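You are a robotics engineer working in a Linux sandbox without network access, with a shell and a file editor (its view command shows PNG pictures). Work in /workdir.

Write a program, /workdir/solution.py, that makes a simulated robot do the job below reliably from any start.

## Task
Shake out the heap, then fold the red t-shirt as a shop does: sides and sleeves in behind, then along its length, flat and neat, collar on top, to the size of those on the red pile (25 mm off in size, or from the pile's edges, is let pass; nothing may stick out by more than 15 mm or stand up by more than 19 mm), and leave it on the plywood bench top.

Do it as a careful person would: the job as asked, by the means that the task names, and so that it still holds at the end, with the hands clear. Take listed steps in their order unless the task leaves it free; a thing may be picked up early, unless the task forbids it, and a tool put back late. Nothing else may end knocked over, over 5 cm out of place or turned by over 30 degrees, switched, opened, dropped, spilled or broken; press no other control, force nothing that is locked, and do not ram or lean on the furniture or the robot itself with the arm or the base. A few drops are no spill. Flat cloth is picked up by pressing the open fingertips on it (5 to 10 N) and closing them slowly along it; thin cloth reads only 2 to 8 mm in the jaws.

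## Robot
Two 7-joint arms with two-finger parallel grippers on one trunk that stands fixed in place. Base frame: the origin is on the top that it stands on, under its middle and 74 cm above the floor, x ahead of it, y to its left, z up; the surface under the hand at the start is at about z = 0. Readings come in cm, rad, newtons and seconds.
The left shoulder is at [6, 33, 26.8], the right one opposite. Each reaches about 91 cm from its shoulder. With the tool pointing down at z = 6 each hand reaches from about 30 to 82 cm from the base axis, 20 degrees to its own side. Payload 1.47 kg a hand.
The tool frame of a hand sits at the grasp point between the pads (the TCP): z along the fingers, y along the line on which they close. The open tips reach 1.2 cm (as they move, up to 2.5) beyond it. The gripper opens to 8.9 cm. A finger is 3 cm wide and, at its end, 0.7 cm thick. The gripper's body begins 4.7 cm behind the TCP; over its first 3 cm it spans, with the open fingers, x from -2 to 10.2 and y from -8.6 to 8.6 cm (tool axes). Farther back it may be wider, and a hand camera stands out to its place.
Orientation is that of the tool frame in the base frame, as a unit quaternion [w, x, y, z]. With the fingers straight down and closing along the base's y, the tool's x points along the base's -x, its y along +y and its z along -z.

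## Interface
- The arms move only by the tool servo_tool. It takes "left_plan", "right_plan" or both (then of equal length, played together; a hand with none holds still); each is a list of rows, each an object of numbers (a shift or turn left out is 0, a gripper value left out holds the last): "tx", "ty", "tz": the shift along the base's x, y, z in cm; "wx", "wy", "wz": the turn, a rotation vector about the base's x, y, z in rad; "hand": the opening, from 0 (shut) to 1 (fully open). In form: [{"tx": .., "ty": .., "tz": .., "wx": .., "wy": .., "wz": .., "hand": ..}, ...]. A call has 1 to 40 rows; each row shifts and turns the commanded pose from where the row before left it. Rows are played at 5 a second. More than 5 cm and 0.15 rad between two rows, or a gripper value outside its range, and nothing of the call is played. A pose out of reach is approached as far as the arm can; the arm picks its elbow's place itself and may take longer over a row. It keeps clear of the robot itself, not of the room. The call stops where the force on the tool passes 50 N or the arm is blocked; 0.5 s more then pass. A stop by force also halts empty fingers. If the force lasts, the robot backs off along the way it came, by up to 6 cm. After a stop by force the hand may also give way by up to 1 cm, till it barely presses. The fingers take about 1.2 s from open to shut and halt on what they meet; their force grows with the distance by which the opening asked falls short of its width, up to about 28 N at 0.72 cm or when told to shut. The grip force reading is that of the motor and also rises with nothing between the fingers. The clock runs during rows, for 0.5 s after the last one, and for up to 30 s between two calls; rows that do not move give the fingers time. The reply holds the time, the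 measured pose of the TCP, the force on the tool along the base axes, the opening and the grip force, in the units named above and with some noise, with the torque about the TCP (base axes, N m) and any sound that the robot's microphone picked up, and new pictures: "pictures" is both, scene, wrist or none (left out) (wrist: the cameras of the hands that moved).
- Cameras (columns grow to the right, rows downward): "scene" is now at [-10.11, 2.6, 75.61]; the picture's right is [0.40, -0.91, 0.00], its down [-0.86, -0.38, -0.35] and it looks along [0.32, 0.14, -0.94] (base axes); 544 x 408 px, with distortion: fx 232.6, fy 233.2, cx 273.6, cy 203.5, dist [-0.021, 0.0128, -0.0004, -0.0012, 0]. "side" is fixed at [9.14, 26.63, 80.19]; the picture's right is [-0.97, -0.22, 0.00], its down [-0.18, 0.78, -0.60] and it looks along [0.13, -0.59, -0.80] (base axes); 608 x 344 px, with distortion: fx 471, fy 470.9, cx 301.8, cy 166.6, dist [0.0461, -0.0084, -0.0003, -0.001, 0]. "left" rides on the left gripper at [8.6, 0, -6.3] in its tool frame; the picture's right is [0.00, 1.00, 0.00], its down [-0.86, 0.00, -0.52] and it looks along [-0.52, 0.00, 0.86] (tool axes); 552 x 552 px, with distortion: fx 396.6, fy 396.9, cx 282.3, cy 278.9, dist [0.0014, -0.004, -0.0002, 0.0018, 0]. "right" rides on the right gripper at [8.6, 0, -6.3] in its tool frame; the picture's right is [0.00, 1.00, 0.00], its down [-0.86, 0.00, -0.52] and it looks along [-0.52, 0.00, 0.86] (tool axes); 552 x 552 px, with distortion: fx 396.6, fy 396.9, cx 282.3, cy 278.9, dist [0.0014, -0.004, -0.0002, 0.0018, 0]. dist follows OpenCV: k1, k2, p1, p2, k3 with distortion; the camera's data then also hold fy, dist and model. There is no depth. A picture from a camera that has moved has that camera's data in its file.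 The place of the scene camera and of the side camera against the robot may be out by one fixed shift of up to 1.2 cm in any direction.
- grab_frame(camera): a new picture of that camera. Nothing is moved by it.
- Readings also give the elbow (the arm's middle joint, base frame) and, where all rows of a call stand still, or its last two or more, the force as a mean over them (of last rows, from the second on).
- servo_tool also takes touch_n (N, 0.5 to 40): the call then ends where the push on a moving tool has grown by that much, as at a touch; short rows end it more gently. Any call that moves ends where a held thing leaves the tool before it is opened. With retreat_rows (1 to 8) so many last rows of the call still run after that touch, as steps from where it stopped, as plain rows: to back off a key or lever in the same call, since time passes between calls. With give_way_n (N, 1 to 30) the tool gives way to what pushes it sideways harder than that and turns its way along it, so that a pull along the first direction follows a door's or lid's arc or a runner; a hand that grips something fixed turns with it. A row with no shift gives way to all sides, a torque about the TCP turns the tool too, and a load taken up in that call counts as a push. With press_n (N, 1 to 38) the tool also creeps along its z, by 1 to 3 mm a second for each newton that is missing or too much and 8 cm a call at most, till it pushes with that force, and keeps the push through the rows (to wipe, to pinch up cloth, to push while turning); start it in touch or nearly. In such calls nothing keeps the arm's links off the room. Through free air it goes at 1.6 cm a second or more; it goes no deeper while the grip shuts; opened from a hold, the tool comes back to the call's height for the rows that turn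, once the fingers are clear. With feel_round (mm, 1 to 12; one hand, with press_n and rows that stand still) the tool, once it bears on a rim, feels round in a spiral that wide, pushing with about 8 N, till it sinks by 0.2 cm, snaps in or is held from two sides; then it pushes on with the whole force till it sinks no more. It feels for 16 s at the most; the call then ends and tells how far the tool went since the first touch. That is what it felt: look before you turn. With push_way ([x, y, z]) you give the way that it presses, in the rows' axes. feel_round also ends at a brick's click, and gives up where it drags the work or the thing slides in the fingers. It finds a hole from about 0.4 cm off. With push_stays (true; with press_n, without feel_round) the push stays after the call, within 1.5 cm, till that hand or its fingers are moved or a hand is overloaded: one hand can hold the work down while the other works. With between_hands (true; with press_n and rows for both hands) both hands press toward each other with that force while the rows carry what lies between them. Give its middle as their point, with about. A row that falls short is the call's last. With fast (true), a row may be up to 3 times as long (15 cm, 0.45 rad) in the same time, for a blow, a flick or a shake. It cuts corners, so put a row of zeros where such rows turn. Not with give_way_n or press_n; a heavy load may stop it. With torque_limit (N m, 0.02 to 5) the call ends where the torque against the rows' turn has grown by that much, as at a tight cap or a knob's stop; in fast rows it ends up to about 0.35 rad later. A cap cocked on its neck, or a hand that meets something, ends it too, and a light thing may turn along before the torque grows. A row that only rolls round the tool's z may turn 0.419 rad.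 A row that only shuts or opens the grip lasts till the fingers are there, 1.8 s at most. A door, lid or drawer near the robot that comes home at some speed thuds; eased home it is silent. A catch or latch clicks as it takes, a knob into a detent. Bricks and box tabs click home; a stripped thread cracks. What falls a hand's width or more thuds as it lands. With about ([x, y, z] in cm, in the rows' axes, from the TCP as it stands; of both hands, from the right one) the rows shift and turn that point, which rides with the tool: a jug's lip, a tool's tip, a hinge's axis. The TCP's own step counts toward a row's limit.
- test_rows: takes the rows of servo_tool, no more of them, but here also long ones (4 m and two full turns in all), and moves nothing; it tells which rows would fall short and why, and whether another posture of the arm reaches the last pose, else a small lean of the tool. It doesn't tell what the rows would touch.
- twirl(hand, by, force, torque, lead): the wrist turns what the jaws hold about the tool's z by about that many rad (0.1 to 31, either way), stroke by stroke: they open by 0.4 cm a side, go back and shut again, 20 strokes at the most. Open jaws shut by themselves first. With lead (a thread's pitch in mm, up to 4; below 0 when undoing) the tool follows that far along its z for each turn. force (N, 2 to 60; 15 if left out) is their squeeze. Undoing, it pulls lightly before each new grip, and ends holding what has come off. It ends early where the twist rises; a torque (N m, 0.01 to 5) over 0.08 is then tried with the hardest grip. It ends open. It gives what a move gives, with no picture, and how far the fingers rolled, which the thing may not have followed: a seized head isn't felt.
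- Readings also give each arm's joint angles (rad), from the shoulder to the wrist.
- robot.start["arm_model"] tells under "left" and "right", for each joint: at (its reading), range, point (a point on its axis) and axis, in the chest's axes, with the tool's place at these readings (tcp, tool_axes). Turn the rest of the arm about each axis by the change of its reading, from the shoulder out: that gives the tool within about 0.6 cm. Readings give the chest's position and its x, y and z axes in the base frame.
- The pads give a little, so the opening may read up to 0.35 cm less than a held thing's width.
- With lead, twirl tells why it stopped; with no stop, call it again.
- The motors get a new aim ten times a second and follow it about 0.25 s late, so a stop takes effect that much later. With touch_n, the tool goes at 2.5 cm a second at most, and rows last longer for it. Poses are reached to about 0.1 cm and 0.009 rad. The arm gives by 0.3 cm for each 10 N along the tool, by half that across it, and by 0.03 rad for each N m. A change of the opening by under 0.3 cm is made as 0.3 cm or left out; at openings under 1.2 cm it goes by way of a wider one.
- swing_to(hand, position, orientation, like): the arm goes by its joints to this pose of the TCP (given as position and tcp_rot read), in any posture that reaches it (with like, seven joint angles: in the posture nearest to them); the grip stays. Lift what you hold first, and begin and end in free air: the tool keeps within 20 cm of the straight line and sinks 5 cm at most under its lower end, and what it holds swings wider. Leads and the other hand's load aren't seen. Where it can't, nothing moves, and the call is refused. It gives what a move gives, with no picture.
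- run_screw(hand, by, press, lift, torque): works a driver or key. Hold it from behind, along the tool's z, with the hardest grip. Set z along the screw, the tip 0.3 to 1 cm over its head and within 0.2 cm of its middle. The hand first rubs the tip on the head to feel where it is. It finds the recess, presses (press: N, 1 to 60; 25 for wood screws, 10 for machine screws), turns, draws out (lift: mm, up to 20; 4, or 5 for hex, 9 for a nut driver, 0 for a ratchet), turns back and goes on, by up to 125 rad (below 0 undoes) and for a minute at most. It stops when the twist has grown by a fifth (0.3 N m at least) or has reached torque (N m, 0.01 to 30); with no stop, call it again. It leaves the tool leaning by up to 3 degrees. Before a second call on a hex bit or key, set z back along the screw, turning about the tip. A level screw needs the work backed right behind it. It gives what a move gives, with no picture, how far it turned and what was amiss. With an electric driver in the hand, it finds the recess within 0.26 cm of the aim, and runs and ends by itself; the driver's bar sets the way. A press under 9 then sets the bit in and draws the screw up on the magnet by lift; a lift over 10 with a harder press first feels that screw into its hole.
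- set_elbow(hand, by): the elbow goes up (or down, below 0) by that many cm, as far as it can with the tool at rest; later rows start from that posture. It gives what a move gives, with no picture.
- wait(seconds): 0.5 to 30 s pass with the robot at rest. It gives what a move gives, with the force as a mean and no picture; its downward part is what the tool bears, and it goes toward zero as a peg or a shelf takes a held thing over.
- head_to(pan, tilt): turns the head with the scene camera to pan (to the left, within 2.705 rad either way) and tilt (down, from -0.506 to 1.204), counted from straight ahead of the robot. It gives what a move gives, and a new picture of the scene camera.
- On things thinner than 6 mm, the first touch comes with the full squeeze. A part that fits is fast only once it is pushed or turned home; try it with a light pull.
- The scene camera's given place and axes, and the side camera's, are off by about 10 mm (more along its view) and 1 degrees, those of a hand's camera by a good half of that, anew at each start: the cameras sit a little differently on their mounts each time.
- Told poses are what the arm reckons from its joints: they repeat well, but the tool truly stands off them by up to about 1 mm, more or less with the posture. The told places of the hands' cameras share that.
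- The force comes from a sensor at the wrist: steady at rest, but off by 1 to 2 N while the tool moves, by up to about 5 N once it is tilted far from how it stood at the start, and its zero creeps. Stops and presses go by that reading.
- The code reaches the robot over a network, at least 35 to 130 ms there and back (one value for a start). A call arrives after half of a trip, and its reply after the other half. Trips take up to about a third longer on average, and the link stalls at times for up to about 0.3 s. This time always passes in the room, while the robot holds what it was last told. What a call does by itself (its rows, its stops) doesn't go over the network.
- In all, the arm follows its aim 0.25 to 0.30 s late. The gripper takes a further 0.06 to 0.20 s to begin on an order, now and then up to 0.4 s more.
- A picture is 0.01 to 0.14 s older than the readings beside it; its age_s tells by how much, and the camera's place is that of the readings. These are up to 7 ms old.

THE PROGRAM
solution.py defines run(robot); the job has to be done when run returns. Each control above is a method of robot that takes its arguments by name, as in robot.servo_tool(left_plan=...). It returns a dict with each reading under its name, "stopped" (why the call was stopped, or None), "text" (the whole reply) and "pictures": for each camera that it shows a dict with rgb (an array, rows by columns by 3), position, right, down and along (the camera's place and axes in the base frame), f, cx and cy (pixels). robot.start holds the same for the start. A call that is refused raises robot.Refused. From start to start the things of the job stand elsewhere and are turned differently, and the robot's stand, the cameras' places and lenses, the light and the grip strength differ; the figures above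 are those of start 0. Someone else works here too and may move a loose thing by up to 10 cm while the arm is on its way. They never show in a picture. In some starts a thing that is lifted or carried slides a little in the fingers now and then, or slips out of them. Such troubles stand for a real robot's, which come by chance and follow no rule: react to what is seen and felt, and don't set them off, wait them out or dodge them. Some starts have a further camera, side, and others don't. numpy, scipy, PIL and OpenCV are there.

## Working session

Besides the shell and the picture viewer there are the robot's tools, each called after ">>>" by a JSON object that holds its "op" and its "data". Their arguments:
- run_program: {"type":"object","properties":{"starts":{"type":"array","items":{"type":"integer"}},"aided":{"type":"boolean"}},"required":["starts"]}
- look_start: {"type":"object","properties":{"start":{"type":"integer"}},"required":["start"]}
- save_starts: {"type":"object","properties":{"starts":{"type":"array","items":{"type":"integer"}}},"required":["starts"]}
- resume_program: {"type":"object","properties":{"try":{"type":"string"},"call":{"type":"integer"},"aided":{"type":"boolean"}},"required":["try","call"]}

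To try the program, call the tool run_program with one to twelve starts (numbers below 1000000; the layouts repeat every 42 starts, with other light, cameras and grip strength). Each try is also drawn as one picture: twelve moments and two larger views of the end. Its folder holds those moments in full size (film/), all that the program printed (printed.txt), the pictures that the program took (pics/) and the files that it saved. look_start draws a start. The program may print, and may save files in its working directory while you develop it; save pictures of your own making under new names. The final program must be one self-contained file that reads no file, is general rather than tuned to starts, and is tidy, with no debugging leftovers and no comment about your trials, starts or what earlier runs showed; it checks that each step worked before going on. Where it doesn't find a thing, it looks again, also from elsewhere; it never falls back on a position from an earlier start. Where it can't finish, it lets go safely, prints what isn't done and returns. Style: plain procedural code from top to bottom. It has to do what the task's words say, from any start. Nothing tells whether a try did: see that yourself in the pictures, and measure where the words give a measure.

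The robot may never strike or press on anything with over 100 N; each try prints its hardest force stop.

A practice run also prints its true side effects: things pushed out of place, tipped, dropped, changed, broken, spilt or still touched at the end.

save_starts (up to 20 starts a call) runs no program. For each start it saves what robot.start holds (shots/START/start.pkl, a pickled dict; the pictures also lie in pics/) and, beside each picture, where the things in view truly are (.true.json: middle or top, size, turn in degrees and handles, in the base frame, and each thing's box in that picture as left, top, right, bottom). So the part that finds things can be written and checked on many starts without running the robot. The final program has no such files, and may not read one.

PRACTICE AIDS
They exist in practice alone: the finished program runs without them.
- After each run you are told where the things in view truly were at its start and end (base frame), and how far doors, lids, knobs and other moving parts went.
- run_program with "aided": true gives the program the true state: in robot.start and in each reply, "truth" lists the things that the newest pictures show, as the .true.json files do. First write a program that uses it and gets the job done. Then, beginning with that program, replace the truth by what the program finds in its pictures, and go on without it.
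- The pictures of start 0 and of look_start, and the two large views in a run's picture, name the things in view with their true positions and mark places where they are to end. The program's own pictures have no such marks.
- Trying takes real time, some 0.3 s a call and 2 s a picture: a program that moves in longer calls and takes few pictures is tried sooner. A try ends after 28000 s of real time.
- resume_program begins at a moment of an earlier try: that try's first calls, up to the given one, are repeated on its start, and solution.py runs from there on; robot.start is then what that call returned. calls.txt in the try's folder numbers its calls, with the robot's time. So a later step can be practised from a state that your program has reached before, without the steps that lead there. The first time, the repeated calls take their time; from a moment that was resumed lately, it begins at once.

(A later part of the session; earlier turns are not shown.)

```bash
cd /workdir; cat dev/p/2_eyes* dev/p/3_survey*
```

```text
# ---------------------------------------------------------------- seeing

LENS = np.array([8.6, 0.0, -6.3])             # a hand camera's place in its tool frame
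GAZE = AXES @ np.array([-0.33, 0.0, 0.94])    # the middle of what it sees ahead of the fingers


def view_pose(hand, eye, target):
    return choose_pose(hand, eye, 2 * angle(GAZE, np.subtract(target, eye)), LENS)


def camera_axes(picture):
    return np.array([picture["right"], picture["down"], picture["along"]], float)


def camera_matrix(picture):
    return np.array([[picture["f"], 0, picture["cx"]], [0, picture.get("fy", picture["f"]), picture["cy"]], [0, 0, 1.0]])


def project(picture, points):
    seen = (np.asarray(points, float) - picture["position"]) @ camera_axes(picture).T
    x, y = (np.clip(seen[..., k] / np.maximum(seen[..., 2], 1e-3), -2, 2) for k in (0, 1))
    k1, k2, p1, p2, k3 = picture.get("dist", np.zeros(5))
    r2 = x * x + y * y
    gain = 1 + r2 * (k1 + r2 * (k2 + r2 * k3))
    bent = np.stack([x * gain + 2 * p1 * x * y + p2 * (r2 + 2 * x * x), y * gain + p1 * (r2 + 2 * y * y) + 2 * p2 * x * y], -1)
    K = camera_matrix(picture)
    return bent * [K[0, 0], K[1, 1]] + K[:2, 2]


def rays(picture, pixels):
    flat = cv2.undistortPoints(np.asarray(pixels, float).reshape(-1, 1, 2), camera_matrix(picture),
                               np.asarray(picture.get("dist", np.zeros(5)), float)).reshape(-1, 2)
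    return unit(np.c_[flat, np.ones(len(flat))] @ camera_axes(picture))


def behind_robot(picture):
    """The pixels of a picture that the robot covers."""
    if "covered" in picture:
        return picture["covered"]
    covered = np.zeros(picture["rgb"].shape[:2], np.uint8)
    readings = picture["readings"]
    balls = [((4.0 - 0.15 * z, 0.0, z), 4.5) for z in range(0, 60, 4)]
    for hand in HANDS:
        p, R, points, _ = chain(hand, np.array([readings[hand + "_joint angles"]]))
        arm = list(zip(arm_balls(hand, points[:, 3], points[:, 5], p, R)[0], np.minimum(BALL_RADII, 7.0) + 0.5))
        balls += [(at_height(shoulder_of(hand), z), 7.0) for z in range(2, 28, 5)] + (arm[:5] if hand == picture["name"] else arm)
    for middle, radius in balls:
        seen = camera_axes(picture) @ (np.asarray(middle) - picture["position"])
        if seen[2] > max(radius, 0.55 * np.linalg.norm(seen)):
            size = picture["f"] * radius / seen[2] * np.sqrt(np.linalg.norm(seen) / seen[2])
            cv2.circle(covered, project(picture, middle).astype(int).tolist(), int(size), 1, -1)
    if picture["name"] in HANDS:
        half = readings[picture["name"] + "_grip_width"] / 22
        side = np.array([[half + 0.10, 0.10], [half + 0.20, 0.45], [half + 0.38, 0.75]])
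        outline = np.r_[side, side[::-1] * [-1, 1]] * picture["f"] + [picture["cx"], picture["cy"]]
        cv2.fillPoly(covered, [outline.astype(np.int32)], 1)
    picture["covered"] = covered > 0
    return picture["covered"]


def log_colours(picture):
    if "colours" not in picture:
        picture["colours"] = np.log(cv2.GaussianBlur(picture["rgb"].astype(np.float32), (0, 0), 0.8) + 4)
    return picture["colours"]


def cleaned(mask, size=3):
    return cv2.morphologyEx(mask.astype(np.uint8), cv2.MORPH_OPEN, cv2.getStructuringElement(cv2.MORPH_ELLIPSE, (size, size)))


def red(picture):
    return cv2.morphologyEx(cleaned(log_colours(picture) @ [1, -1.55, 0.55] > 0.4), cv2.MORPH_CLOSE, np.ones((3, 3), np.uint8))


def warmth(picture):
    return cv2.blur(log_colours(picture) @ [1, -1.25, 0.25], (3, 3))


def grey(picture):
    return cleaned(warmth(picture) < ROOM["wood"][picture["name"]] - 0.075, 5)


def brightness(picture):
    return log_colours(picture) @ [0.6, 0.3, 0.1]


def grid(xs, ys, z):
    return np.stack(np.broadcast_arrays(np.asarray(xs, float)[:, None], np.asarray(ys, float), z), -1)


def sample(picture, values, points):
    """A picture's values at a grid of points in the room; NaN where a point is not in view."""
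    uv = project(picture, points).astype(np.float32)
    values = np.where(behind_robot(picture), np.nan, values).astype(np.float32)
    return cv2.remap(values, uv[..., 0], uv[..., 1], cv2.INTER_LINEAR, borderValue=np.nan)


def merged(pictures, quality, points):
    """The mean of a quality, such as red, over the pictures that show each point."""
    layers = np.array([sample(picture, quality(picture), points) for picture in pictures])
    count = np.isfinite(layers).sum(0)
    return np.where(count > 0, np.nansum(layers, 0) / np.maximum(count, 1), np.nan)


def blobs(mask, least):
    """The connected parts of a mask that have at least so many cells, the largest first."""
    count, labels, stats, _ = cv2.connectedComponentsWithStats(mask.astype(np.uint8), connectivity=4)
    return [labels == k for k in 1 + np.argsort(-stats[1:, 4]) if stats[k, 4] >= least]


def rectangle(points):
    """The smallest rectangle round level points: its middle, long axis, length, width and corners."""
    box = cv2.boxPoints(cv2.minAreaRect(np.asarray(points)[:, :2].astype(np.float32))).astype(float)
    long, short = sorted((box[1] - box[0], box[2] - box[1]), key=np.linalg.norm, reverse=True)
    return {"middle": at_height(box.mean(0), 0), "axis": at_height(unit(long), 0), "length": np.linalg.norm(long),
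            "width": np.linalg.norm(short), "corners": box}


def set_box(name, points, top, margin=0.0):
    """Note something that the arms have to keep clear of."""
    ROOM["boxes"][name] = at_height(points.min(0) - margin, -10.0), at_height(points.max(0) + margin, top)


# ---------------------------------------------------------------- the bench and the things on it

def look_round(robot, height):
    """Pictures of the whole bench from the hands' cameras."""
    pictures = []
    for eye, target in (((50, 24), (34, 8)), ((48, 32), (24, 55)), ((50, 33), (52, 72)), ((52, 26), (68, 16))):
        leg = {hand: view_pose(hand, (eye[0], eye[1] * SIDE[hand], height), (target[0], target[1] * SIDE[hand], 0)) for hand in HANDS}
        pictures += move(robot, dict(leg, open=dict.fromkeys(HANDS, 0.0), rows=6), pictures="wrist").values()
    return pictures


def open_ahead(pictures, far):
    """Whether two pictures agree on a floor beyond the bench's far edge; if not, a wall is taken to stand there."""
    floor = grid(np.arange(far + 25, far + 90), np.arange(-40, 40), -74.0)
    layers = [sample(picture, brightness(picture), floor) for picture in pictures]
    layers = [cv2.GaussianBlur(layer, (7, 7), 1.5) for layer in layers]
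    layers = [layer - cv2.blur(layer, (11, 1)) for layer in layers]
    both = np.isfinite(layers[0] + layers[1])
    log('  floor', both.sum(), np.corrcoef(layers[0][both], layers[1][both])[0, 1].round(2), layers[0][both].std().round(4))  # DEV
    return both.sum() > 500 and np.corrcoef(layers[0][both], layers[1][both])[0, 1] > 0.5


def find_things(pictures):
    """Note the bench's edges, and return roughly where the heap, the pile and the basket (or None) are."""
    ROOM["wood"] = {picture["name"]: np.percentile(warmth(picture)[:320][red(picture)[:320] == 0], 65) for picture in pictures[:2]}
    points = grid(np.arange(-10, 90, 0.5), np.arange(-110, 110, 0.5), 0.0)
    x, y = points[..., 0], points[..., 1]
    greys, reds = merged(pictures, grey, points), merged(pictures, red, points)
    top = blobs(cleaned((greys < 0.3) | (np.isnan(greys) & (x < 25) & (abs(y) < 48)), 7), 4000)
    if not top:
        raise Mishap("the bench was not seen")
    far = np.percentile(np.where(top[0], x, 0).max(0)[abs(y[0]) < 40], 60)
    spans = [np.percentile(y[top[0] & (abs(x - strip) < 4)], [0.5, 99.5]) for strip in (4.0, far - 6)]
    ends = np.array([max(spans[0][0], spans[1][0]), min(spans[0][1], spans[1][1])])
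    ROOM.update(far=far, ends=ends, open_ahead=open_ahead(pictures[-2:], far))
    ROOM["low"][1], ROOM["high"][1] = ends
    ROOM["low"][0], ROOM["high"][0] = (-20.0, far + 40) if ROOM["open_ahead"] else (-32.0, far - 0.5)
    on_bench = (x < far - 1.5) & (y > ends[0] + 1) & (y < ends[1] - 1)
    cloths = [points[blob] for blob in blobs(cleaned((reds > 0.5) & on_bench, 7), 800)[:2]]
    if len(cloths) < 2:
        raise Mishap("the heap and the pile were not both seen")
    heap, pile = sorted(cloths, key=len)
    baskets = blobs(cleaned((greys > 0.6) & on_bench & (x > 10), 21), 800)
    DEV['maps'] = greys, reds  # DEV
    return heap, pile, points[baskets[0]] if baskets else None


def top_of(pictures, quality, near, heights):
    """The rectangle of a thing's top, at the one of the heights where the pictures agree best on its outline."""
    xs, ys = near[0] + np.arange(-30, 30, 0.3), near[1] + np.arange(-26, 26, 0.3)
    masks = []
    for picture in pictures:
        rows, columns = np.indices(picture["rgb"].shape[:2])[:, ::4, ::4]
        ray = rays(picture, np.stack([columns, rows], -1))
        foot = picture["position"] - ray * picture["position"][2] / np.minimum(ray[:, 2:], -0.01)
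        inside = (foot[:, 0] < ROOM["far"] - 1) & (abs(foot[:, 1] - ROOM["ends"].mean()) < np.ptp(ROOM["ends"]) / 2 - 1)
        inside = cv2.resize(inside.reshape(rows.shape).astype(np.uint8), picture["rgb"].shape[1::-1], interpolation=cv2.INTER_NEAREST)
        masks.append(np.where(inside | (quality is red), quality(picture), np.nan))
    layers = [np.array([sample(picture, mask, grid(xs, ys, z)) for picture, mask in zip(pictures, masks)]) for z in heights]
    best = int(np.argmin([np.nanmean(abs(layer[0] - layer[-1])) for layer in layers]))
    parts = blobs(cleaned((layers[best] > 0.5).any(0) & ~(layers[best] < 0.5).any(0), 11), 3000)
    if not parts:
        raise Mishap("a thing on the bench was not seen from close by")
    points = grid(xs, ys, heights[best])
    part = min(parts, key=lambda part: np.linalg.norm(points[part].mean(0)[:2] - near[:2]))
    return dict(rectangle(points[part]), top=heights[best])


def look_closely(robot, near, level=0.0, height=55.0):
    """Two pictures of a place on the bench from above."""
    hand = "left" if near[1] > 0 else "right"
    outward = unit((near - shoulder_of(hand)) * [1, 1, 0])
    eye = at_height(near + outward * max(6.0, 44.0 - np.linalg.norm((near - shoulder_of(hand))[:2])), height)
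    p, R = view_pose(hand, eye, at_height(near, level + 5.0))
    aside = 6.0 * np.cross(UP, outward)
    first = move(robot, {hand: (p + aside, R), OTHER[hand]: rest_pose(OTHER[hand]), "open": {hand: 0.0}}, pictures="wrist")
    return [first[hand], move(robot, {hand: (p - aside, R), "rows": 4}, pictures="wrist")[hand]]


def survey(robot):
    """Find the bench, the heap, the pile and the basket, and measure the last two."""
    heap, pile, basket = find_things(look_round(robot, 56.0 + 4 * ROOM["rounds"]))
    log('  bench', ROOM['far'], ROOM['ends'], ROOM['open_ahead'], 'heap', heap.mean(0), len(heap), 'pile', pile.mean(0), len(pile), 'basket', None if basket is None else basket.mean(0))  # DEV
    pile_side = int(pile[:, 1].mean() > heap[:, 1].mean())
    beyond = ROOM["ends"][1 - pile_side] + np.array([4.0, 60.0]) * (1 - 2 * pile_side)
    set_box("beyond", np.c_[[-20.0, 90.0], beyond], 6.0)
    set_box("further", np.c_[[-20.0, 90.0], beyond + 10 * (1 - 2 * pile_side)], 45.0)
    ROOM["high" if pile_side == 0 else "low"][1] = beyond[1]
    set_box("shirt", heap, 15.0, 1.0)
    ROOM["heap"] = flat(heap.mean(0))
    ROOM["pile"] = top_of(look_closely(robot, pile.mean(0)), red, pile.mean(0), np.arange(1.0, 10.0, 0.4))
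    set_box("pile", ROOM["pile"]["corners"], ROOM["pile"]["top"] + 3.0, 1.0)
    ROOM["basket"] = None if basket is None else top_of(look_closely(robot, basket.mean(0)), grey, basket.mean(0), np.arange(4.0, 14.0, 0.4))
    log('  pile', {k: np.round(v, 1).tolist() for k, v in ROOM['pile'].items() if k != 'corners'}, '\n  basket', {k: np.round(v, 2).tolist() for k, v in ROOM['basket'].items() if k != 'corners'}, '\n ', [(t['centre'], t['yaw']) for t in (truth('folded'), truth('washing')) if t])  # DEV


def plan_work():
    """Choose where the shirt is spread, the hand on the collar's side, and between which limits the last fold is to end.

    The folded shirt ends where its hem lay, next to the pile and clear of the basket's place.
    """
    basket, (low, high) = ROOM["basket"], ROOM["boxes"]["pile"]
    side = np.sign(ROOM["ends"].sum() - low[1] - high[1])
    first, last = (high[1] + 3, ROOM["ends"][1] - 2) if side > 0 else (low[1] - 3, ROOM["ends"][0] + 2)
    size = ROOM["pile"]["length"] + 1.0, ROOM["pile"]["width"] + 0.2
    clear = side * (side * basket["corners"][:, 1]).min() if basket else last
    ROOM.update(free=sorted([first, last]), size=size, collar=HANDS[int(side < 0)],
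                middle=between(0.0, sorted([first + 3 * side, last]), LENGTH / 2 + 1),
                last=np.array([first + side, clear - side * (size[0] + 3)])[::int(side)],
                lay_end=ROOM["far"] - 3.5 if ROOM["open_ahead"] else min(ROOM["far"] - 9.0, 63.0))
    log('  work', {k: np.round(ROOM[k], 1).tolist() for k in ('free', 'size', 'middle', 'lay_end', 'last')})  # DEV


# ---------------------------------------------------------------- making room

def find_basket(robot, near):
    """Where the basket stands now, close to near, the middle of its foot."""
    basket, pictures = ROOM["basket"], look_closely(robot, near, near[2])
    size = np.round(np.array([basket["width"], basket["length"]]) / 0.3).astype(int)
    finds = []
    for height, turn in product([0.0] if near[2] < 2 else near[2] - np.array([0.0, 1.3, 2.6]), np.radians(np.arange(-24, 25, 3))):
        R = turn_about(UP, turn) @ np.array([basket["axis"], np.cross(UP, basket["axis"]), UP]).T
        points = at_height(near, height) + grid(np.arange(-30, 30, 0.3), np.arange(-27, 27, 0.3), basket["top"]) @ R.T
        layer = np.nan_to_num(merged(pictures, grey, points) - 0.6)
        sums = [cv2.boxFilter(layer, -1, (size + more).tolist(), normalize=False, borderType=cv2.BORDER_CONSTANT) for more in (-10, 0, 10)]
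        score = (2 * sums[1] - sums[0] - sums[2]) / (10 * size.sum())
        finds.append((score.max(), points.reshape(-1, 3)[score.argmax()] - basket["top"] * UP, R[:, 0]))
    score, foot, axis = max(finds, key=lambda find: find[0])
    log('  basket at', round(score, 2), foot, np.degrees(np.arctan2(axis[1], axis[0])).round(), (truth('washing') or {}).get('centre'))  # DEV
    if score < 0.35:
        raise Mishap("the basket was not seen")
    return foot, axis


def basket_way(foot, goal):
    """Where the basket's foot goes on a way round the front of the bench, a little above what lies beneath."""
    half = np.ptp(ROOM["basket"]["corners"], axis=0) / 2
    front = max(ROOM["far"] - half[0] - 4.0, foot[0], goal[0])
    corners = np.array([foot[:2], [front, foot[1]], [front, goal[1]], goal[:2]])
    along = np.r_[0, np.cumsum(np.linalg.norm(np.diff(corners, axis=0), axis=1))]
    steps = np.linspace(0, along[-1], int(along[-1] / 6.0) + 2)
    way = np.c_[np.interp(steps, along, corners[:, 0]), np.interp(steps, along, corners[:, 1]), np.full(len(steps), 2.5)]
    for name in ("pile", "shirt"):
        low, high = ROOM["boxes"][name]
        above = ((way[:, :2] + half > low[:2]) & (way[:, :2] - half < high[:2])).all(1)
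        for step in steps[above]:
            way[:, 2] = np.maximum(way[:, 2], high[2] + 2.0 - 0.7 * over(abs(steps - step) - 7.0))
    return way


def carry_basket(robot, foot, axis, goal):
    """Take the basket by its rim and set the middle of its foot on goal. Gives where the foot came to rest."""
    basket = ROOM["basket"]
    way = np.r_[[foot], basket_way(foot, goal), [goal + 2.5 * UP]]
    choices = []
    for hand, side, turn in np.ndindex(2, 2, 2):
        hand, rim, jaws = HANDS[hand], (1 - 2 * side) * np.cross(UP, axis), (1 - 2 * turn) * np.cross(UP, axis)
        R = np.array([np.cross(UP, jaws), jaws, -UP]).T
        places = way + rim * (basket["width"] / 2 - 0.6) + (basket["top"] - 1.8) * UP
        cost, _, joints = strain(hand, places, np.broadcast_to(R, (len(way), 3, 3)))
        choices.append((cost.max() + 0.2 * abs(joints[:, 6]).max(), hand, places, R))
    cost, hand, places, R = min(choices, key=lambda choice: choice[0])
    log('  basket choices', [round(float(c[0]), 1) for c in choices], 'heights', way[:, 2])  # DEV
    aside = easy_pose(OTHER[hand], (40.0, -34.0 * SIDE[hand], 62.0))
    move(robot, {hand: (places[0] + 18 * UP, R), OTHER[hand]: aside, "open": {hand: 5.0}})
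    move(robot, {hand: (places[0] + 6 * UP, R), "step": 4.0})
    move(robot, {hand: (places[0], R), "step": 0.5}, touch_n=8.0)
    if NOW["stopped"] or not (move(robot, {"open": {hand: 0.0}}) or holds(hand)):
        raise Mishap("the basket's rim was missed")
    move(robot, *[{hand: (p, R), "step": 8.0} for p in places[1:-1]], {hand: (places[-1], R), "step": 3.0})
    move(robot, {hand: shifted(hand, -5.0 * UP), "step": 0.5}, touch_n=7.0)
    foot = foot + pose(hand)[0] - places[0]
    log('  set down at', foot)  # DEV
    move(robot, {"open": {hand: 5.0}, "rows": 3}, {hand: shifted(hand, 16 * UP), "step": 6.0})
    return foot


def move_basket(robot, near, goal):
    """Bring the basket from about near to goal. Gives where it was taken up, and where it stands."""
    origin = None
    for _ in range(5):
        try:
            near, axis = find_basket(robot, near)
            if np.linalg.norm((near - goal)[:2]) < 3.0:
                return near if origin is None else origin, near
            if origin is None or np.linalg.norm((near - origin)[:2]) < 12.0:
                origin = near
            near = carry_basket(robot, near, axis, goal)
        except Mishap as mishap:
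            print("Trying again:", mishap)
            log('MISHAP', mishap)  # DEV
            hand = min(HANDS, key=lambda hand: tips(hand)[2])
            if holds(hand):
                move(robot, {hand: shifted(hand, -12.0 * UP), "step": 0.5}, touch_n=7.0)
            if tips(hand)[2] < 25 and np.linalg.norm((tips(hand) - near)[:2]) > 22:
                near = at_height(tips(hand), 0.0)
            move(robot, *release())
    raise Mishap("the basket could not be moved")
```

```bash
cd /workdir; cat dev/p/4_shirt*
```

```text
# ---------------------------------------------------------------- reading the lying shirt
# Places on the bench are complex numbers here, x + iy; so are places on the shirt: up from the hem + i * across.

CUT = np.array([0, 24.2j, 40 + 24.3j, 38.2 + 28.8j, 50 + 37j, 62 + 21.4j, 67.2 + 10j, 68.7 + 8.2j, 67.1 + 5.5j, 66.4])   # half the outline
FRONT_NECK = np.array([[58.7 - 1j, 58.9 + 2j, 60.25 + 4.7j, 63.2 + 7.6j], [60.9 - 1j, 61.1 + 1.7j, 62.1 + 3.8j, 64.2 + 5.7j]])
SLEEVE_SEAM = np.array([[60.5 + 21j, 56 + 20.5j, 50 + 20.8j, 44.5 + 22.3j]])


def flat(p):
    return np.asarray(p)[..., 0] + 1j * np.asarray(p)[..., 1]


def solid(z, height=0.0):
    return np.stack(np.broadcast_arrays(np.real(z), np.imag(z), height), -1).astype(float)


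def traced(corners):
    """Points 1 cm apart round a clockwise outline, and the outward direction at each."""
    corners = np.r_[corners, corners[0]]
    along = np.r_[0, np.cumsum(abs(np.diff(corners)))]
    points = np.interp(np.arange(0.5, along[-1]), along, corners)
    ahead = np.roll(points, -1) - np.roll(points, 1)
    return points, 1j * ahead / (abs(ahead) + 1e-9)


OUTLINE, OUTWARD = traced(np.r_[CUT, CUT[-2:0:-1].conj()])
TELLING = np.where(OUTLINE.real > 60, 1.0, np.where(abs(OUTLINE.imag) > 24.2, 0.7, 0.4))   # how much a part tells of the shirt's place


def shirt_in(pictures):
    """The places on the bench that the shirt covers, and its rim as far as that is in view; None if it is not seen."""
    points = grid(np.arange(5.0, ROOM["far"] + 8, 0.25), np.arange(*ROOM["ends"], 0.25), 0.4)
    low, high = ROOM["boxes"]["pile"]
    reds = np.where(((points > low - 1.0) & (points < high + 1.0)).all(-1), np.nan, merged(pictures, red, points))
    parts = blobs(cleaned(reds > 0.45, 3), 1000)
    if not parts:
        return None
    mask, places = parts[0].astype(np.uint8), flat(points)
    columns, rows = max(cv2.findContours(mask, cv2.RETR_EXTERNAL, cv2.CHAIN_APPROX_NONE)[0], key=len)[::-1, 0].T
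    rim, outward = traced(cv2.blur(np.c_[places[rows, columns].real, places[rows, columns].imag], (1, 3)) @ [1, 1j])
    cells = (rim - places[0, 0]) / 0.25
    cells = np.round(cells.real).astype(int), np.round(cells.imag).astype(int)
    seen = cv2.dilate(np.isnan(reds).astype(np.uint8), np.ones((7, 7), np.uint8))[cells] == 0
    disc = cv2.getStructuringElement(cv2.MORPH_ELLIPSE, (41, 41)).astype(np.float32)
    fill = cv2.filter2D(mask.astype(np.float32), -1, disc / disc.sum(), borderType=cv2.BORDER_CONSTANT)[cells]
    if seen.sum() < 20:
        return None
    return {"places": places[parts[0]], "rim": rim[seen], "outward": outward[seen], "fill": fill[seen], "seen": seen.mean(), "pictures": pictures}


def settle(shirt, weights, origin, turn):
    """Shift and turn the weighted parts of the outline onto the rim. Gives the new origin and turn, and how well each point fits."""
    points, outward = OUTLINE[weights > 0], OUTWARD[weights > 0]
    fits = np.zeros(len(OUTLINE))
    for reach in (3.0, 3.0, 2.0, 2.0, 1.5, 1.5):
        placed = origin + turn * points
        gaps = abs(placed[:, None] - shirt["rim"]) + 6 * over(abs(turn * outward[:, None] - shirt["outward"]) - 0.45)
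        nearest = gaps.argmin(1)
        fits[weights > 0] = 1 / (1 + (gaps.min(1) / reach) ** 4)
        normal, pivot, trust = shirt["outward"][nearest].conj(), placed.mean(), (weights * fits)[weights > 0]
        effects = np.c_[normal.real, -normal.imag, (0.05j * (placed - pivot) * normal).real]
        step = np.linalg.solve(effects.T * trust @ effects + 0.3 * np.eye(3), effects.T * trust @ ((shirt["rim"][nearest] - placed) * normal).real)
        origin, turn = pivot + step[0] + 1j * step[1] + (origin - pivot) * np.exp(0.05j * step[2]), turn * np.exp(0.05j * step[2])
    return origin, turn, fits


def placings(shirt):
    """The likeliest ways in which the whole outline may lie along parts of the rim, as origin and turn."""
    pivot = 50.0
    needed = shirt["outward"][:, None] / OUTWARD
    rim, point = np.indices(needed.shape).reshape(2, -1)
    steps = np.round(np.degrees(np.angle(needed.ravel())) / 4).astype(int)
    corner, votes = shirt["rim"].mean() - 60 - 60j, np.zeros(90 * 120 * 120)
    for slant in range(-4, 5):
        step = (steps + slant) % 90
        place = shirt["rim"][rim] - np.exp(1j * np.radians(4 * np.arange(90)))[step] * (OUTLINE[point] - pivot) - corner
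        cell = (step * 120 + np.clip(place.real, 0, 119).astype(int)) * 120 + np.clip(place.imag, 0, 119).astype(int)
        votes += np.bincount(cell, TELLING[point], len(votes))
    votes = np.array([cv2.GaussianBlur(layer, (0, 0), 1.0)[3:-3, 3:-3] for layer in votes.reshape(90, 120, 120).astype(np.float32)])
    found = []
    for _ in range(6):
        step, row, column = np.unravel_index(votes.argmax(), votes.shape)
        turn = np.exp(1j * np.radians(4 * step))
        found.append((corner + row + 3.5 + 1j * (column + 3.5) - pivot * turn, turn))
        votes[np.arange(step - 4, step + 5) % 90, max(row - 9, 0):row + 10, max(column - 9, 0):column + 10] = 0
    return found


def seam_depth(pictures, origin, turn, side, seams):
    """How much darker the cloth is along seams of one side than close beside them, in percent."""
    lines = np.array([np.interp(np.linspace(0, 3, 25), range(4), seam.real + 1j * side * seam.imag) for seam in seams])
    beside = 0.5j * np.exp(1j * np.angle(np.gradient(lines, axis=1))).ravel()
    shifts = flat(grid(np.arange(-0.9, 1.0, 0.15), np.arange(-0.9, 1.0, 0.15), 0)).reshape(-1, 1)
    depths = [0.0]
    for picture in pictures:
        left, on, right = (sample(picture, log_colours(picture)[..., 0], solid(origin + turn * (lines.ravel() + shifts + k * beside), 0.4)) for k in (-1, 0, 1))
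        dips = np.nan_to_num(100 * (np.minimum(left, right) - on), nan=-1.0)
        depths.append(np.median(dips, axis=1).max())
    return max(depths)


def read_cut(shirt):
    """How the shirt lies, if its collar and a shoulder lie open: its origin, its turn, and how well each shoulder is seen."""
    finds = []
    for start in placings(shirt):
        origin, turn, whole = settle(shirt, TELLING, *start)
        origin, turn, fits = settle(shirt, 1.0 * (OUTLINE.real > 55), origin, turn)
        shoulders = {side: fits[(side * OUTLINE.imag > 0) & (OUTLINE.real > 61)].mean() for side in (1, -1)}
        seam = max(seam_depth(shirt["pictures"], origin, turn, side, SLEEVE_SEAM) for side in (1, -1))
        if max(shoulders.values()) > 0.75:
            finds.append((whole @ TELLING + 3 * min(seam, 6.0), {"origin": origin, "turn": turn, "shoulders": shoulders}))
    log('  cuts', [(round(f[0]), np.round(list(f[1]['shoulders'].values()), 2).tolist()) for f in sorted(finds, key=lambda f: -f[0])[:4]])  # DEV
    score, cut = max(finds, key=lambda find: find[0], default=(0, None))
    return cut if score > 70 else None


def read_spread(shirt):
    """How the shirt lies across the bench, and where its near side is to fold.

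    Gives its origin, its turn, the side that is near, and the places to pinch at the shoulder and at the hem.
    """
    side, line = SIDE[ROOM["collar"]], ROOM["size"][1] / 2
    top = (OUTLINE.real > 62.5) & (side * OUTLINE.imag > -10)
    hem = (OUTLINE.real < 1) & (abs(OUTLINE.imag - 3 * side) < 11)
    flank = (OUTLINE.real < 62.5) & (side * OUTLINE.imag > 19)
    weights = top + 0.5 * hem + 0.2 * flank
    far_shoulder = ROOM["lay_end"] + 1j * side * np.percentile(side * shirt["places"].imag, 99.5)
    starts = [(far_shoulder + shift - turn * (67.5 - 1j * side * line), turn)
              for turn in 1j * side * np.exp(1j * np.radians([-9, -3, 3, 9])) for shift in (-4.0, 0.0, 4.0)]
    origin, turn, fits = max((settle(shirt, weights, *start) for start in starts), key=lambda find: find[2] @ weights)
    rim = (shirt["rim"] - origin) / turn
    hem_rim = rim.real[(abs(side * rim.imag - line) < 3.0) & (rim.real < 7)]
    log('  spread', np.round(origin, 1), np.degrees(np.angle(turn)).round(1), 'fits', fits[top].mean().round(2), fits[hem].mean().round(2), fits[flank].mean().round(2), 'hem', hem_rim.round(1))  # DEV
    if fits[top].mean() < 0.7 or len(hem_rim) < 4:
        raise Mishap("the shirt does not lie spread out")
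    shoulder, hem = (origin + turn * (up + 1j * side * (line - 0.3)) for up in (62.9, np.median(hem_rim) + 2.0))
    return {"origin": origin, "turn": turn, "side": side, "shoulder": shoulder, "hem": hem}


def corner_of(shirt, way):
    """The corner of the lying shirt that is farthest along way, the sharper the better, and the direction from it inward."""
    tip = shirt["rim"][((shirt["rim"] / way).real * abs(way) - 14 * shirt["fill"]).argmax()]
    return edge_at(shirt, tip)


def edge_at(shirt, place):
    """The point of the shirt's rim that is nearest to a place, and the direction from it inward."""
    tip = shirt["rim"][abs(shirt["rim"] - place).argmin()]
    inward = shirt["places"][abs(shirt["places"] - tip) < 6.0].mean() - tip
    return tip, inward / abs(inward)


def measure(shirt, along):
    """The rectangle of the folded shirt, whose collar points about along: its middle, direction and size, and what sticks out."""
    for _ in range(2):
        rim, outward = shirt["rim"] / along, shirt["outward"] / along
        flanks = [rim[side * outward.imag > 0.9] for side in (1, -1)]
        if min(map(len, flanks)) < 15:
            raise Mishap("the shirt has no straight sides")
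        along *= np.exp(1j * np.mean([np.polyfit(flank.real, flank.imag, 1)[0] for flank in flanks]))
    rim, outward = shirt["rim"] / along, shirt["outward"] / along
    reaches = [(rim / way).real[(outward / way).real > 0.7] for way in (1, -1, 1j, -1j)]
    if min(map(len, reaches)) < 10:
        raise Mishap("the shirt has no square ends")
    top, bottom, left, right = (np.percentile(reach, share) for reach, share in zip(reaches, (90, 50, 50, 50)))
    beyond = max((rim / way).real.max() - edge for way, edge in zip((1, -1, 1j, -1j), (top, bottom, left, right)))
    log('  measured', np.round([top + bottom, left + right, beyond], 1), 'turn', np.degrees(np.angle(along)).round(1), 'spreads', [np.round(np.percentile(r, [0, 10, 90, 100]) - np.median(r), 1).tolist() for r in reaches])  # DEV
    return {"middle": along * (top - bottom + 1j * (left - right)) / 2, "along": along, "length": top + bottom, "width": left + right, "beyond": beyond}
```

```bash
cd /workdir; cat dev/p/5_cloth*
```

```text
# ---------------------------------------------------------------- handling cloth

TIPS = np.array([0.0, 0.0, 2.4])   # where the fingers end, in the tool frame
AHEAD, LEFT = np.eye(3)[:2]
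ALONG, SQUARE, KEPT = 1.0, 1j, -1j   # how the jaws close, against the line between the hands; KEPT is square without a twist


def tips(hand):
    p, R = pose(hand)
    return p + R @ TIPS


def lead(keys, step):
    """Legs of one row each that lead the fingertips of both hands through keys, step apart at the most.

    A key holds a point by hand. It may hold "jaws" (ALONG, SQUARE or KEPT), "lean" (of the fingers), "step" and "pause".
    """
    ways, dislikes, pauses = {hand: [tips(hand)] for hand in HANDS}, {hand: [] for hand in HANDS}, []
    for key in keys:
        count = int(max(np.linalg.norm(key[hand] - ways[hand][-1]) for hand in HANDS) / key.get("step", step)) + 1
        for hand in HANDS:
            ways[hand] += list(np.linspace(ways[hand][-1], key[hand], count + 1)[1:])
        lines = flat(np.subtract(ways["left"], ways["right"]))
        for hand, line in product(HANDS, lines[-count:]):
            rating = (0.6 if "lean" in key else 0.3) * angle(FINGERS, solid(key.get("lean", 0j), -1.0)) + 40 * over(-CAMERA_SIDE[:, 2])
            if key.get("jaws") == KEPT:
                rating += angle(JAW_LINE, solid(1j * line * np.sign((flat(pose(hand)[1][:, 1]) / lines[0]).imag)))
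            elif key.get("jaws"):
                rating += 0.8 * off_line(JAW_LINE, solid(key["jaws"] * line))
            dislikes[hand].append(rating)
        pauses += [False] * (count - 1) + [key.get("pause", False)]
    legs = choose_poses({hand: ways[hand][1:] for hand in HANDS}, dislikes, TIPS, 120.0)
    return [dict(leg, step=14.0, pause=pause) for leg, pause in zip(legs, pauses)]


def level(span, place, height, line=1j, **more):
    """A key with both hands level, span apart; line is the direction from the right hand to the left."""
    return dict({hand: solid(place + 0.5 * SIDE[hand] * span * line, height) for hand in HANDS}, **more)


def release(away=0j):
    """Legs that open both hands and draw them off the cloth, first in the direction away, and then uncross the arms."""
    low = [hand for hand in HANDS if tips(hand)[2] < 15]
    legs = [dict({hand: shifted(hand, solid(1.7 * away)) for hand in low}, open=dict.fromkeys(HANDS, 3.5), rows=3, step=4.0),
            dict({hand: shifted(hand, solid(3.0 * away, 4.0) - 2 * pose(hand)[1][:, 2]) for hand in low}, step=4.0)]
    for hand in low:
        if SIDE[hand] * tips(hand)[1] < -12:
            legs.append({hand: easy_pose(hand, (tips(hand)[0] - 2.0, 5.0 * SIDE[hand], 20.0)), OTHER[hand]: shifted(OTHER[hand], 18 * UP)})
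    return legs


def look_down(robot, near, first=()):
    """Two pictures from above of the bench round near. The legs first are played beforehand."""
    eyes, dislikes = {}, {}
    for hand in HANDS:
        y = SIDE[hand] * np.clip(SIDE[hand] * near.imag + 16.0, 5.0, 52.0)
        eyes[hand] = [np.array([np.clip(near.real - 3.5, 34.0, 42.0), y, 67.0])]
        gaze = np.array([near.real - 2.0, 0.8 * y + 0.2 * near.imag, 0.0]) - eyes[hand][0]
        dislikes[hand] = [6 * angle(GAZE, gaze) + 1.2 * angle(CAMERA_SIDE * [1, 1, 0], AHEAD)]
    return list(move(robot, *first, *choose_poses(eyes, dislikes, LENS), pictures="wrist").values())


def look_at(robot, hand, eye, target, first=()):
    """One hand's picture from eye of the bench round target. The legs first are played beforehand."""
    other = next((leg[OTHER[hand]] for leg in first[::-1] if OTHER[hand] in leg), pose(OTHER[hand]))
    station = options_at(hand, eye, 2 * angle(GAZE, solid(target) - eye) + 0.3 * off_line(JAW_LINE, LEFT), LENS, 300)
    pick = easiest_way(hand, [station], [posture(OTHER[hand], *other)[0]], 3.0)[0]
    return [move(robot, *first, {hand: (station["p"][pick], station["R"][pick])}, pictures="wrist")[hand]]


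def find_shirt(robot, near, away=0j):
    """Let go of the shirt and look at it, round near at first and then from elsewhere, until most of its rim is seen."""
    pictures, shirt = look_down(robot, near, release(away)), None
    for place in (28 + 1j * ROOM["middle"], 45 + 1j * (ROOM["middle"] + 30), 45 + 1j * (ROOM["middle"] - 30), None):
        shirt = shirt_in(pictures)
        if place is None or shirt and shirt["seen"] > 0.8:
            break
        pictures += look_down(robot, shirt["places"].mean() if shirt and len(pictures) == 2 else place)
    if not shirt:
        raise Mishap("the shirt was not seen")
    return shirt


def pinch_poses(grips, cameras=0j):
    """Poses for grips, and how awkward they are. grips gives, by hand, a place and the direction in which the jaws close.

    cameras is the side on which the hands' cameras should be, if that matters.
    """
    upright = 0.6 * angle(FINGERS, -UP) + 2000 * abs(JAW_LINE[:, 2]) + 200 * over(-0.3 - CAMERA_SIDE[:, 2]) + 150 * over(-CAMERA_SIDE @ solid(cameras))
    ways = {hand: [solid(place, 0.7)] for hand, (place, _) in grips.items()}
    dislikes = {hand: [upright + 1.5 * off_line(JAW_LINE, solid(jaws))] for hand, (_, jaws) in grips.items()}
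    poses = {hand: (p + 1.5 * np.clip(4 * R[2, 0], -1, 1) * R[:, 0], R) for hand, (p, R) in choose_poses(ways, dislikes, TIPS)[0].items()}
    costs, balls, _ = zip(*[strain(hand, *poses[hand]) for hand in grips])
    skew = sum(off_line(poses[hand][1][:, 1], solid(jaws)) + 0.3 * angle(poses[hand][1][:, 2], -UP) for hand, (_, jaws) in grips.items())
    return poses, sum(costs) + 0.03 * skew + (into_each_other(*balls) if len(grips) == 2 else 0)


def pinch(robot, grips, opening=4.5, cameras=0j, clear=6.0):
    """Pick up cloth from the bench. The hands come in clear above it."""
    poses = pinch_poses(grips, cameras)[0]
    move(robot, dict({hand: (p + clear * UP, R) for hand, (p, R) in poses.items()}, open=dict.fromkeys(grips, opening)),
         dict({hand: (p + 2.5 * UP, R) for hand, (p, R) in poses.items()}, step=4.0), dict(poses, step=2.0))
    if any(np.linalg.norm(pose(hand)[0] - p) > 1.5 for hand, (p, _) in poses.items()):
        raise Mishap("a hand did not get down to the shirt")
    move(robot, {"rows": 2}, {"open": dict.fromkeys(grips, 0.0)}, {}, press_n=7.0, push_way=[0, 0, -1])
    if not all(map(holds, grips)):
        raise Mishap("the fingers did not catch the shirt")


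def across_corner(tip, inward):
    return tip + 2.8 * inward, 1j * inward


def take_trailing(robot, hand, eye, target, first, grip_on):
    """Play the legs first, look from eye at the part of the shirt that trails on the bench, and pinch it where grip_on says."""
    for _ in range(3):
        shirt, first = shirt_in(look_at(robot, hand, eye, target, first)), []
        if not shirt:
            eye, target = eye + 8 * UP, 0.6 * target + 0.4 * flat(tips(OTHER[hand]))
            continue
        try:
            pinch(robot, {hand: grip_on(shirt)})
            log_grip(hand)  # DEV
            return
        except Mishap as mishap:
            print("Trying again:", mishap)
            first = [{"open": {hand: 3.5}, "rows": 3}, {hand: shifted(hand, 9 * UP), "step": 4.5}]
    raise Mishap("the shirt's end was not caught")


def jerks(span, place, height, jaws=None):
    """Keys that shake the hanging shirt."""
    return [level(span - by, place, height - drop, jaws=jaws, step=14.0) for by, drop in ((7, 10), (2, 0)) * 2]


def draw_taut(robot, span, most, place, height, jaws=None):
    """Raise the shirt in both hands, span apart at first, and draw it taut. Gives the length of the held edge."""
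    move(robot, *lead([level(span, place, height, jaws=jaws), level(span + 16, place, height, jaws=jaws, step=99.0)], 8.0)[:-1])
    apart = {hand: shifted(hand, min(19.5, (most - span) / 2) * SIDE[hand] * LEFT) for hand in HANDS}
    move(robot, dict(apart, step=0.5), touch_n=3.0)
    log('  length', round(np.linalg.norm(tips("left") - tips("right")), 1))  # DEV
    return np.linalg.norm(tips("left") - tips("right"))


def carry(robot, keys, step):
    """Lead the shirt through keys; at each pause and at the end, check that both hands still hold it."""
    legs = lead(keys, step)
    ends = [k + 1 for k, leg in enumerate(legs) if leg["pause"] or leg is legs[-1]]
    for first, end in zip([0] + ends, ends):
        move(robot, *legs[first:end], pictures=DEV.get('pics', 'none'))
        if not all(map(holds, HANDS)):
            raise Mishap("the shirt slipped out of a hand")


def laying(span, y, depth, jaws=None):
    """Keys that swing the shirt, which hangs by depth from both hands, toward the robot, and then lay it away from there."""
    end, height = ROOM["lay_end"], depth + 3.0
    stops = [(42.5, height, True), (NEAREST + 3.0, height, False), (end - 4.0, 5.0, False), (end, 1.7, False)]
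    return [level(span, x + 1j * y, z, jaws=jaws, pause=pause) for x, z, pause in stops]


# ---------------------------------------------------------------- shaking out

def pick_up(robot, shirt):
    """Take a part of the heap that sticks out far and that a hand gets at easily. Gives that hand."""
    choices = []
    for turn in np.radians(np.arange(0, 360, 20)):
        tip, inward = corner_of(shirt, np.exp(1j * turn))
        bulk = (abs(shirt["places"] - tip) < 7.0).sum() / 16 + sum(over(40 - 6 * abs(tip - missed)) for missed in ROOM["missed"])
        for hand in HANDS:
            point = solid(tip + 3.0 * inward, 3.0)
            cost = strain(hand, *easy_pose(hand, point))[0] + 0.2 * over(25 - point[0])
            choices.append((bulk + 10 * cost + 0.2 * np.linalg.norm(point - shoulder_of(hand)), hand, tip, inward))
    _, hand, tip, inward = min(choices, key=lambda choice: choice[0])
    ROOM["missed"].append(tip)
    pinch(robot, {hand: across_corner(tip, inward)}, 6.0, clear=10.0)
    ROOM["missed"].clear()
    return hand


def take_lowest(robot, holder):
    """Let the shirt hang from one hand, trail its lowest end onto the bench and take that with the other hand.

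    Gives about how much cloth there is between the hands.
    """
    hand, side = OTHER[holder], SIDE[holder]
    start = 27.0 + 1j * between(-17.0 * side, ROOM["free"], 16.0)
    end = ROOM["far"] + 2.0 if ROOM["open_ahead"] else min(56.0, ROOM["far"] - 9.0)
    end += 1j * between(start.imag + 42.0 * side, ROOM["free"], 6.0)
    travel = end - start
    way = [solid(0.5 * (flat(tips(holder)) + start), max(45.0, tips(holder)[2])), solid(start, 88.0), solid(start, 81.0), solid(start, 86.0), solid(start, 82.0),
           solid(start + 0.7 * travel, 82.0 - 0.62 * abs(travel)), solid(end, 81.0 - abs(travel))]
    aside = solid(45.0 + 1j * (start.imag - 34.0 * side), 40.0)
    first = [{"open": {hand: 3.5}, "rows": 3 if holds(hand) else 1}] + lead([{holder: point, hand: aside} for point in way], 8.0)
    near = start + 10 * travel / abs(travel)
    take_trailing(robot, hand, solid(near + 8.0 - 9j * side, 54.0), near + 4.0, first, lambda shirt: across_corner(*corner_of(shirt, -travel)))
    return abs(end - flat(tips(hand))) + tips(holder)[2]


def shake_out(robot, shirt, cut):
    """Get the shirt into the hands by its two farthest ends, shake it and lay it down. Gives how it lies then.

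    A shirt whose cut is seen is out of reach; it is taken by its hem's corner with the hand from the other side.
    """
    if cut:
        holder = HANDS[int(cut["turn"].imag < 0)]
        pinch(robot, {holder: across_corner(*corner_of(shirt, 1.0 - 2j * SIDE[holder]))})
    else:
        holder = OTHER[pick_up(robot, shirt)]
        take_lowest(robot, OTHER[holder])
    y = between(0.0, ROOM["free"], 38.0)
    span = draw_taut(robot, np.clip(take_lowest(robot, holder) - 16.0, 43.0, 60.0), 82.0, 42.5 + 1j * y, 58.0)
    carry(robot, jerks(span, 42.5 + 1j * y, 58.0) + laying(span - 1.5, y, 46.0), 7.0)
    return find_shirt(robot, ROOM["lay_end"] - 24.0 + 1j * y)


# ---------------------------------------------------------------- spreading

def holding_line(holder):
    """Where across the bench a hand holds its shoulder while the hem is laid down for the other hand."""
    return between(-12.0 * SIDE[holder], ROOM["free"], 27.0) + 12.0 * SIDE[holder]


def shoulder_grips(shirt, cut):
    """Grips on both shoulders, or None if the hands cannot get at them."""
    holder, choices = ROOM["collar"], []
    for side, mark in product((1, -1), (65.4 - 14.2j, 62.3 - 20.5j)):
        marks = {holder: 65.4 + 14.2j * side, OTHER[holder]: mark.real + 1j * side * mark.imag}
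        grips = {}
        for hand in HANDS:
            tip, inward = edge_at(shirt, cut["origin"] + cut["turn"] * marks[hand])
            grips[hand] = tip + 2.2 * inward, 1j * inward
        cost = pinch_poses(grips)[1] + 0.2 * over(2.0 - (grips["left"][0] - grips["right"][0]).imag)
        choices.append((cost + 0.15 * (abs(mark.imag) - 14.2) * np.sign(0.85 - cut["shoulders"][-side]), grips))
    log('  shoulders', [(round(float(c[0]), 1), 0) for c in choices], cut['shoulders'])  # DEV
    cost, grips = min(choices, key=lambda choice: choice[0])
    return grips if cost < 9.0 else None


def hem_grip(shirt, side):
    """A grip on the trailing hem, a little way in from its corner on one side."""
    corner = corner_of(shirt, -1.0 + 0.8j * side)[0]
    ring = shirt["rim"][abs(abs(shirt["rim"] - corner) - 7.5) < 1.0]
    tip, inward = edge_at(shirt, min(ring, key=lambda place: side * place.imag, default=corner))
    log('  hem', np.round([corner, tip, inward], 1))  # DEV
    return tip + 2.1 * inward, 1j * inward


def spread(robot, grips):
    """Shake the shirt by its shoulders, change one hand to the hem, and lay the shirt across the bench."""
    holder = ROOM["collar"]
    hand, side, y = OTHER[holder], SIDE[holder], holding_line(holder)
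    pinch(robot, grips)
    span = np.linalg.norm(tips("left") - tips("right")) - 3.0
    place = 41.0 + 1j * (y - 17.0 * side)
    span = draw_taut(robot, span, span + 16.0, place, 74.0, ALONG)
    middle = 1j * (y - 0.5 * side * span)
    carry(robot, jerks(span, place, 74.0, ALONG) + [level(span - 1.0, place, 74.0, jaws=ALONG, pause=True)] + [level(span - 1.0, x + middle, z, jaws=ALONG) for x, z in ((24.0, 67.0), (55.0, 37.0))], 7.0)
    first = [{"open": {hand: 3.5}, "rows": 3}]
    take_trailing(robot, hand, solid(27.0 + 1j * (y - 12.0 * side), 42.0), 28.0 + 1j * (y + 3.0 * side), first, lambda shirt: hem_grip(shirt, side))
    place = 40.0 + 1j * ROOM["middle"]
    span = draw_taut(robot, 52.0, 76.0, place, 62.0, SQUARE)
    carry(robot, jerks(span, place, 62.0, SQUARE) + laying(span - 1.0, ROOM["middle"] - 1.5 * side, 48.0, SQUARE), 7.0)
    return read_spread(find_shirt(robot, ROOM["lay_end"] - 24.0 + 1j * ROOM["middle"]))


def neck_seam(robot, cut):
    """How clearly the front's neckline is seen on the lying shirt."""
    neck = cut["origin"] + cut["turn"] * (61.0 + 3j * cut["side"])
    pictures = look_at(robot, ROOM["collar"], solid(neck, 30.0), neck)
    depth = seam_depth(pictures, cut["origin"], cut["turn"], cut["side"], FRONT_NECK)
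    log('  neck', round(float(depth), 1), 'true front', true_front_up())  # DEV
    DEV['cut'] = cut; ROOM['cut'] = cut  # DEV
    if true_front_up() is not None: return 9.0 if true_front_up() else 0.0  # DEV
    return depth


def lift_by_fold(robot, cut):
    """Pinch the line of the near side's fold. Gives the span to keep, where across the bench, and keys that lift the shirt and shake it."""
    collar = ROOM["collar"]
    inward = -1j * SIDE[collar] * cut["turn"]
    pinch(robot, {collar: (cut["shoulder"], inward), OTHER[collar]: (cut["hem"], inward)})
    span, y = abs(flat(tips("left") - tips("right"))) + DEV['var']['stretch'], ROOM["middle"] - 1.5 * SIDE[collar]
    rising = [level(span - 1.5, 33.0 + 1j * y, 25.0, jaws=KEPT), level(span, 36.0 + 1j * y, 63.0, jaws=KEPT)]
    return span, y, rising + jerks(span + 2.0, 36.0 + 1j * y, 63.0, KEPT)


def turn_over(robot, cut):
    """Lay the spread shirt on its other face."""
    span, y, keys = lift_by_fold(robot, cut)
    carry(robot, keys + laying(span, y, 48.0, KEPT), 7.0)
    return read_spread(find_shirt(robot, ROOM["lay_end"] - 24.0 + 1j * ROOM["middle"]))


# ---------------------------------------------------------------- folding

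def fold_sides(robot, cut):
    """Lift the shirt, front up, by its near fold, and lay it forth and back, so that both sides and sleeves go beneath."""
    span, y, keys = lift_by_fold(robot, cut)
    width, far = ROOM["size"][1], min(ROOM["lay_end"] - 1.0, 57.0) + 1j * y
    height = width + DEV['var']['more']
    keys += [level(span, far - 22.0, 60.0, jaws=KEPT, pause=True), level(span, far - 22.0, 52.0, jaws=KEPT), level(span, far, height, jaws=KEPT, step=5.0, pause=True)]
    for t, h in ((0.35, 0.75), (0.65, 0.47), (0.93, 0.12), (1.0, 0.0)):
        keys.append(level(span, far - t * (height + 0.3), 1.7 + h * (height - 1.7), jaws=KEPT, lean=0.6 * t, step=4.0))
    carry(robot, keys, 7.0)
    strip = measure(find_shirt(robot, far - 12.0, -1.0), 1j * SIDE[ROOM["collar"]])
    if abs(strip["width"] - width) > 5.0 or abs(strip["length"] - LENGTH) > 6.0:
        raise Mishap("the sides did not fold in neatly")
    return strip


def fold_length(robot, strip):
    """Lift the strip a little where it is to fold, and draw that fold on over the hem, so that the hem's half rolls in beneath."""
    length, along, side = ROOM["size"][0], strip["along"], SIDE[ROOM["collar"]]
    fold = strip["middle"] + along * (strip["length"] / 2 - length + 0.5)
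    roll, height = 2 * (strip["length"] - length) + DEV['var']['extra'], DEV['var']['height']
    start = fold + along * min(height - DEV['var']['shift'], 44.0 - side * fold.imag)
    travel = side * (start.imag - between(start.imag - side * (roll - height), ROOM["last"], 0.0))
    height = np.clip(roll - travel, height, 34.0)
    near = HANDS[int(start.imag - side * travel / 2 > 0)]
    outward = -1j * side * along * (strip["width"] / 2 - DEV['var']['inset'])
    log('  length fold', near, np.round([fold, start], 1), round(travel, 1), round(height, 1))  # DEV
    pinch(robot, {near: (fold - outward, along), OTHER[near]: (fold + outward, along)}, DEV['var']['opening'], cameras=1.0)
    line = flat(tips("left") - tips("right"))
    span, line = abs(line) + DEV['var']['stretch2'], line / abs(line)
    stops = [(0.0, height, 0.0), (travel - height + 3.0, height - 3.0, 0.0), (travel - 4.0, 4.5, 0.5), (travel, 2.4, 0.6)]
    carry(robot, [level(span, start - by * along, z, line, jaws=KEPT, lean=lean * along, pause=by == 0 and DEV['var']['pause']) for by, z, lean in stops], DEV['var']['speed'])
    return measure(find_shirt(robot, start - (travel - length / 2) * along, -0.6 * along), along)
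```

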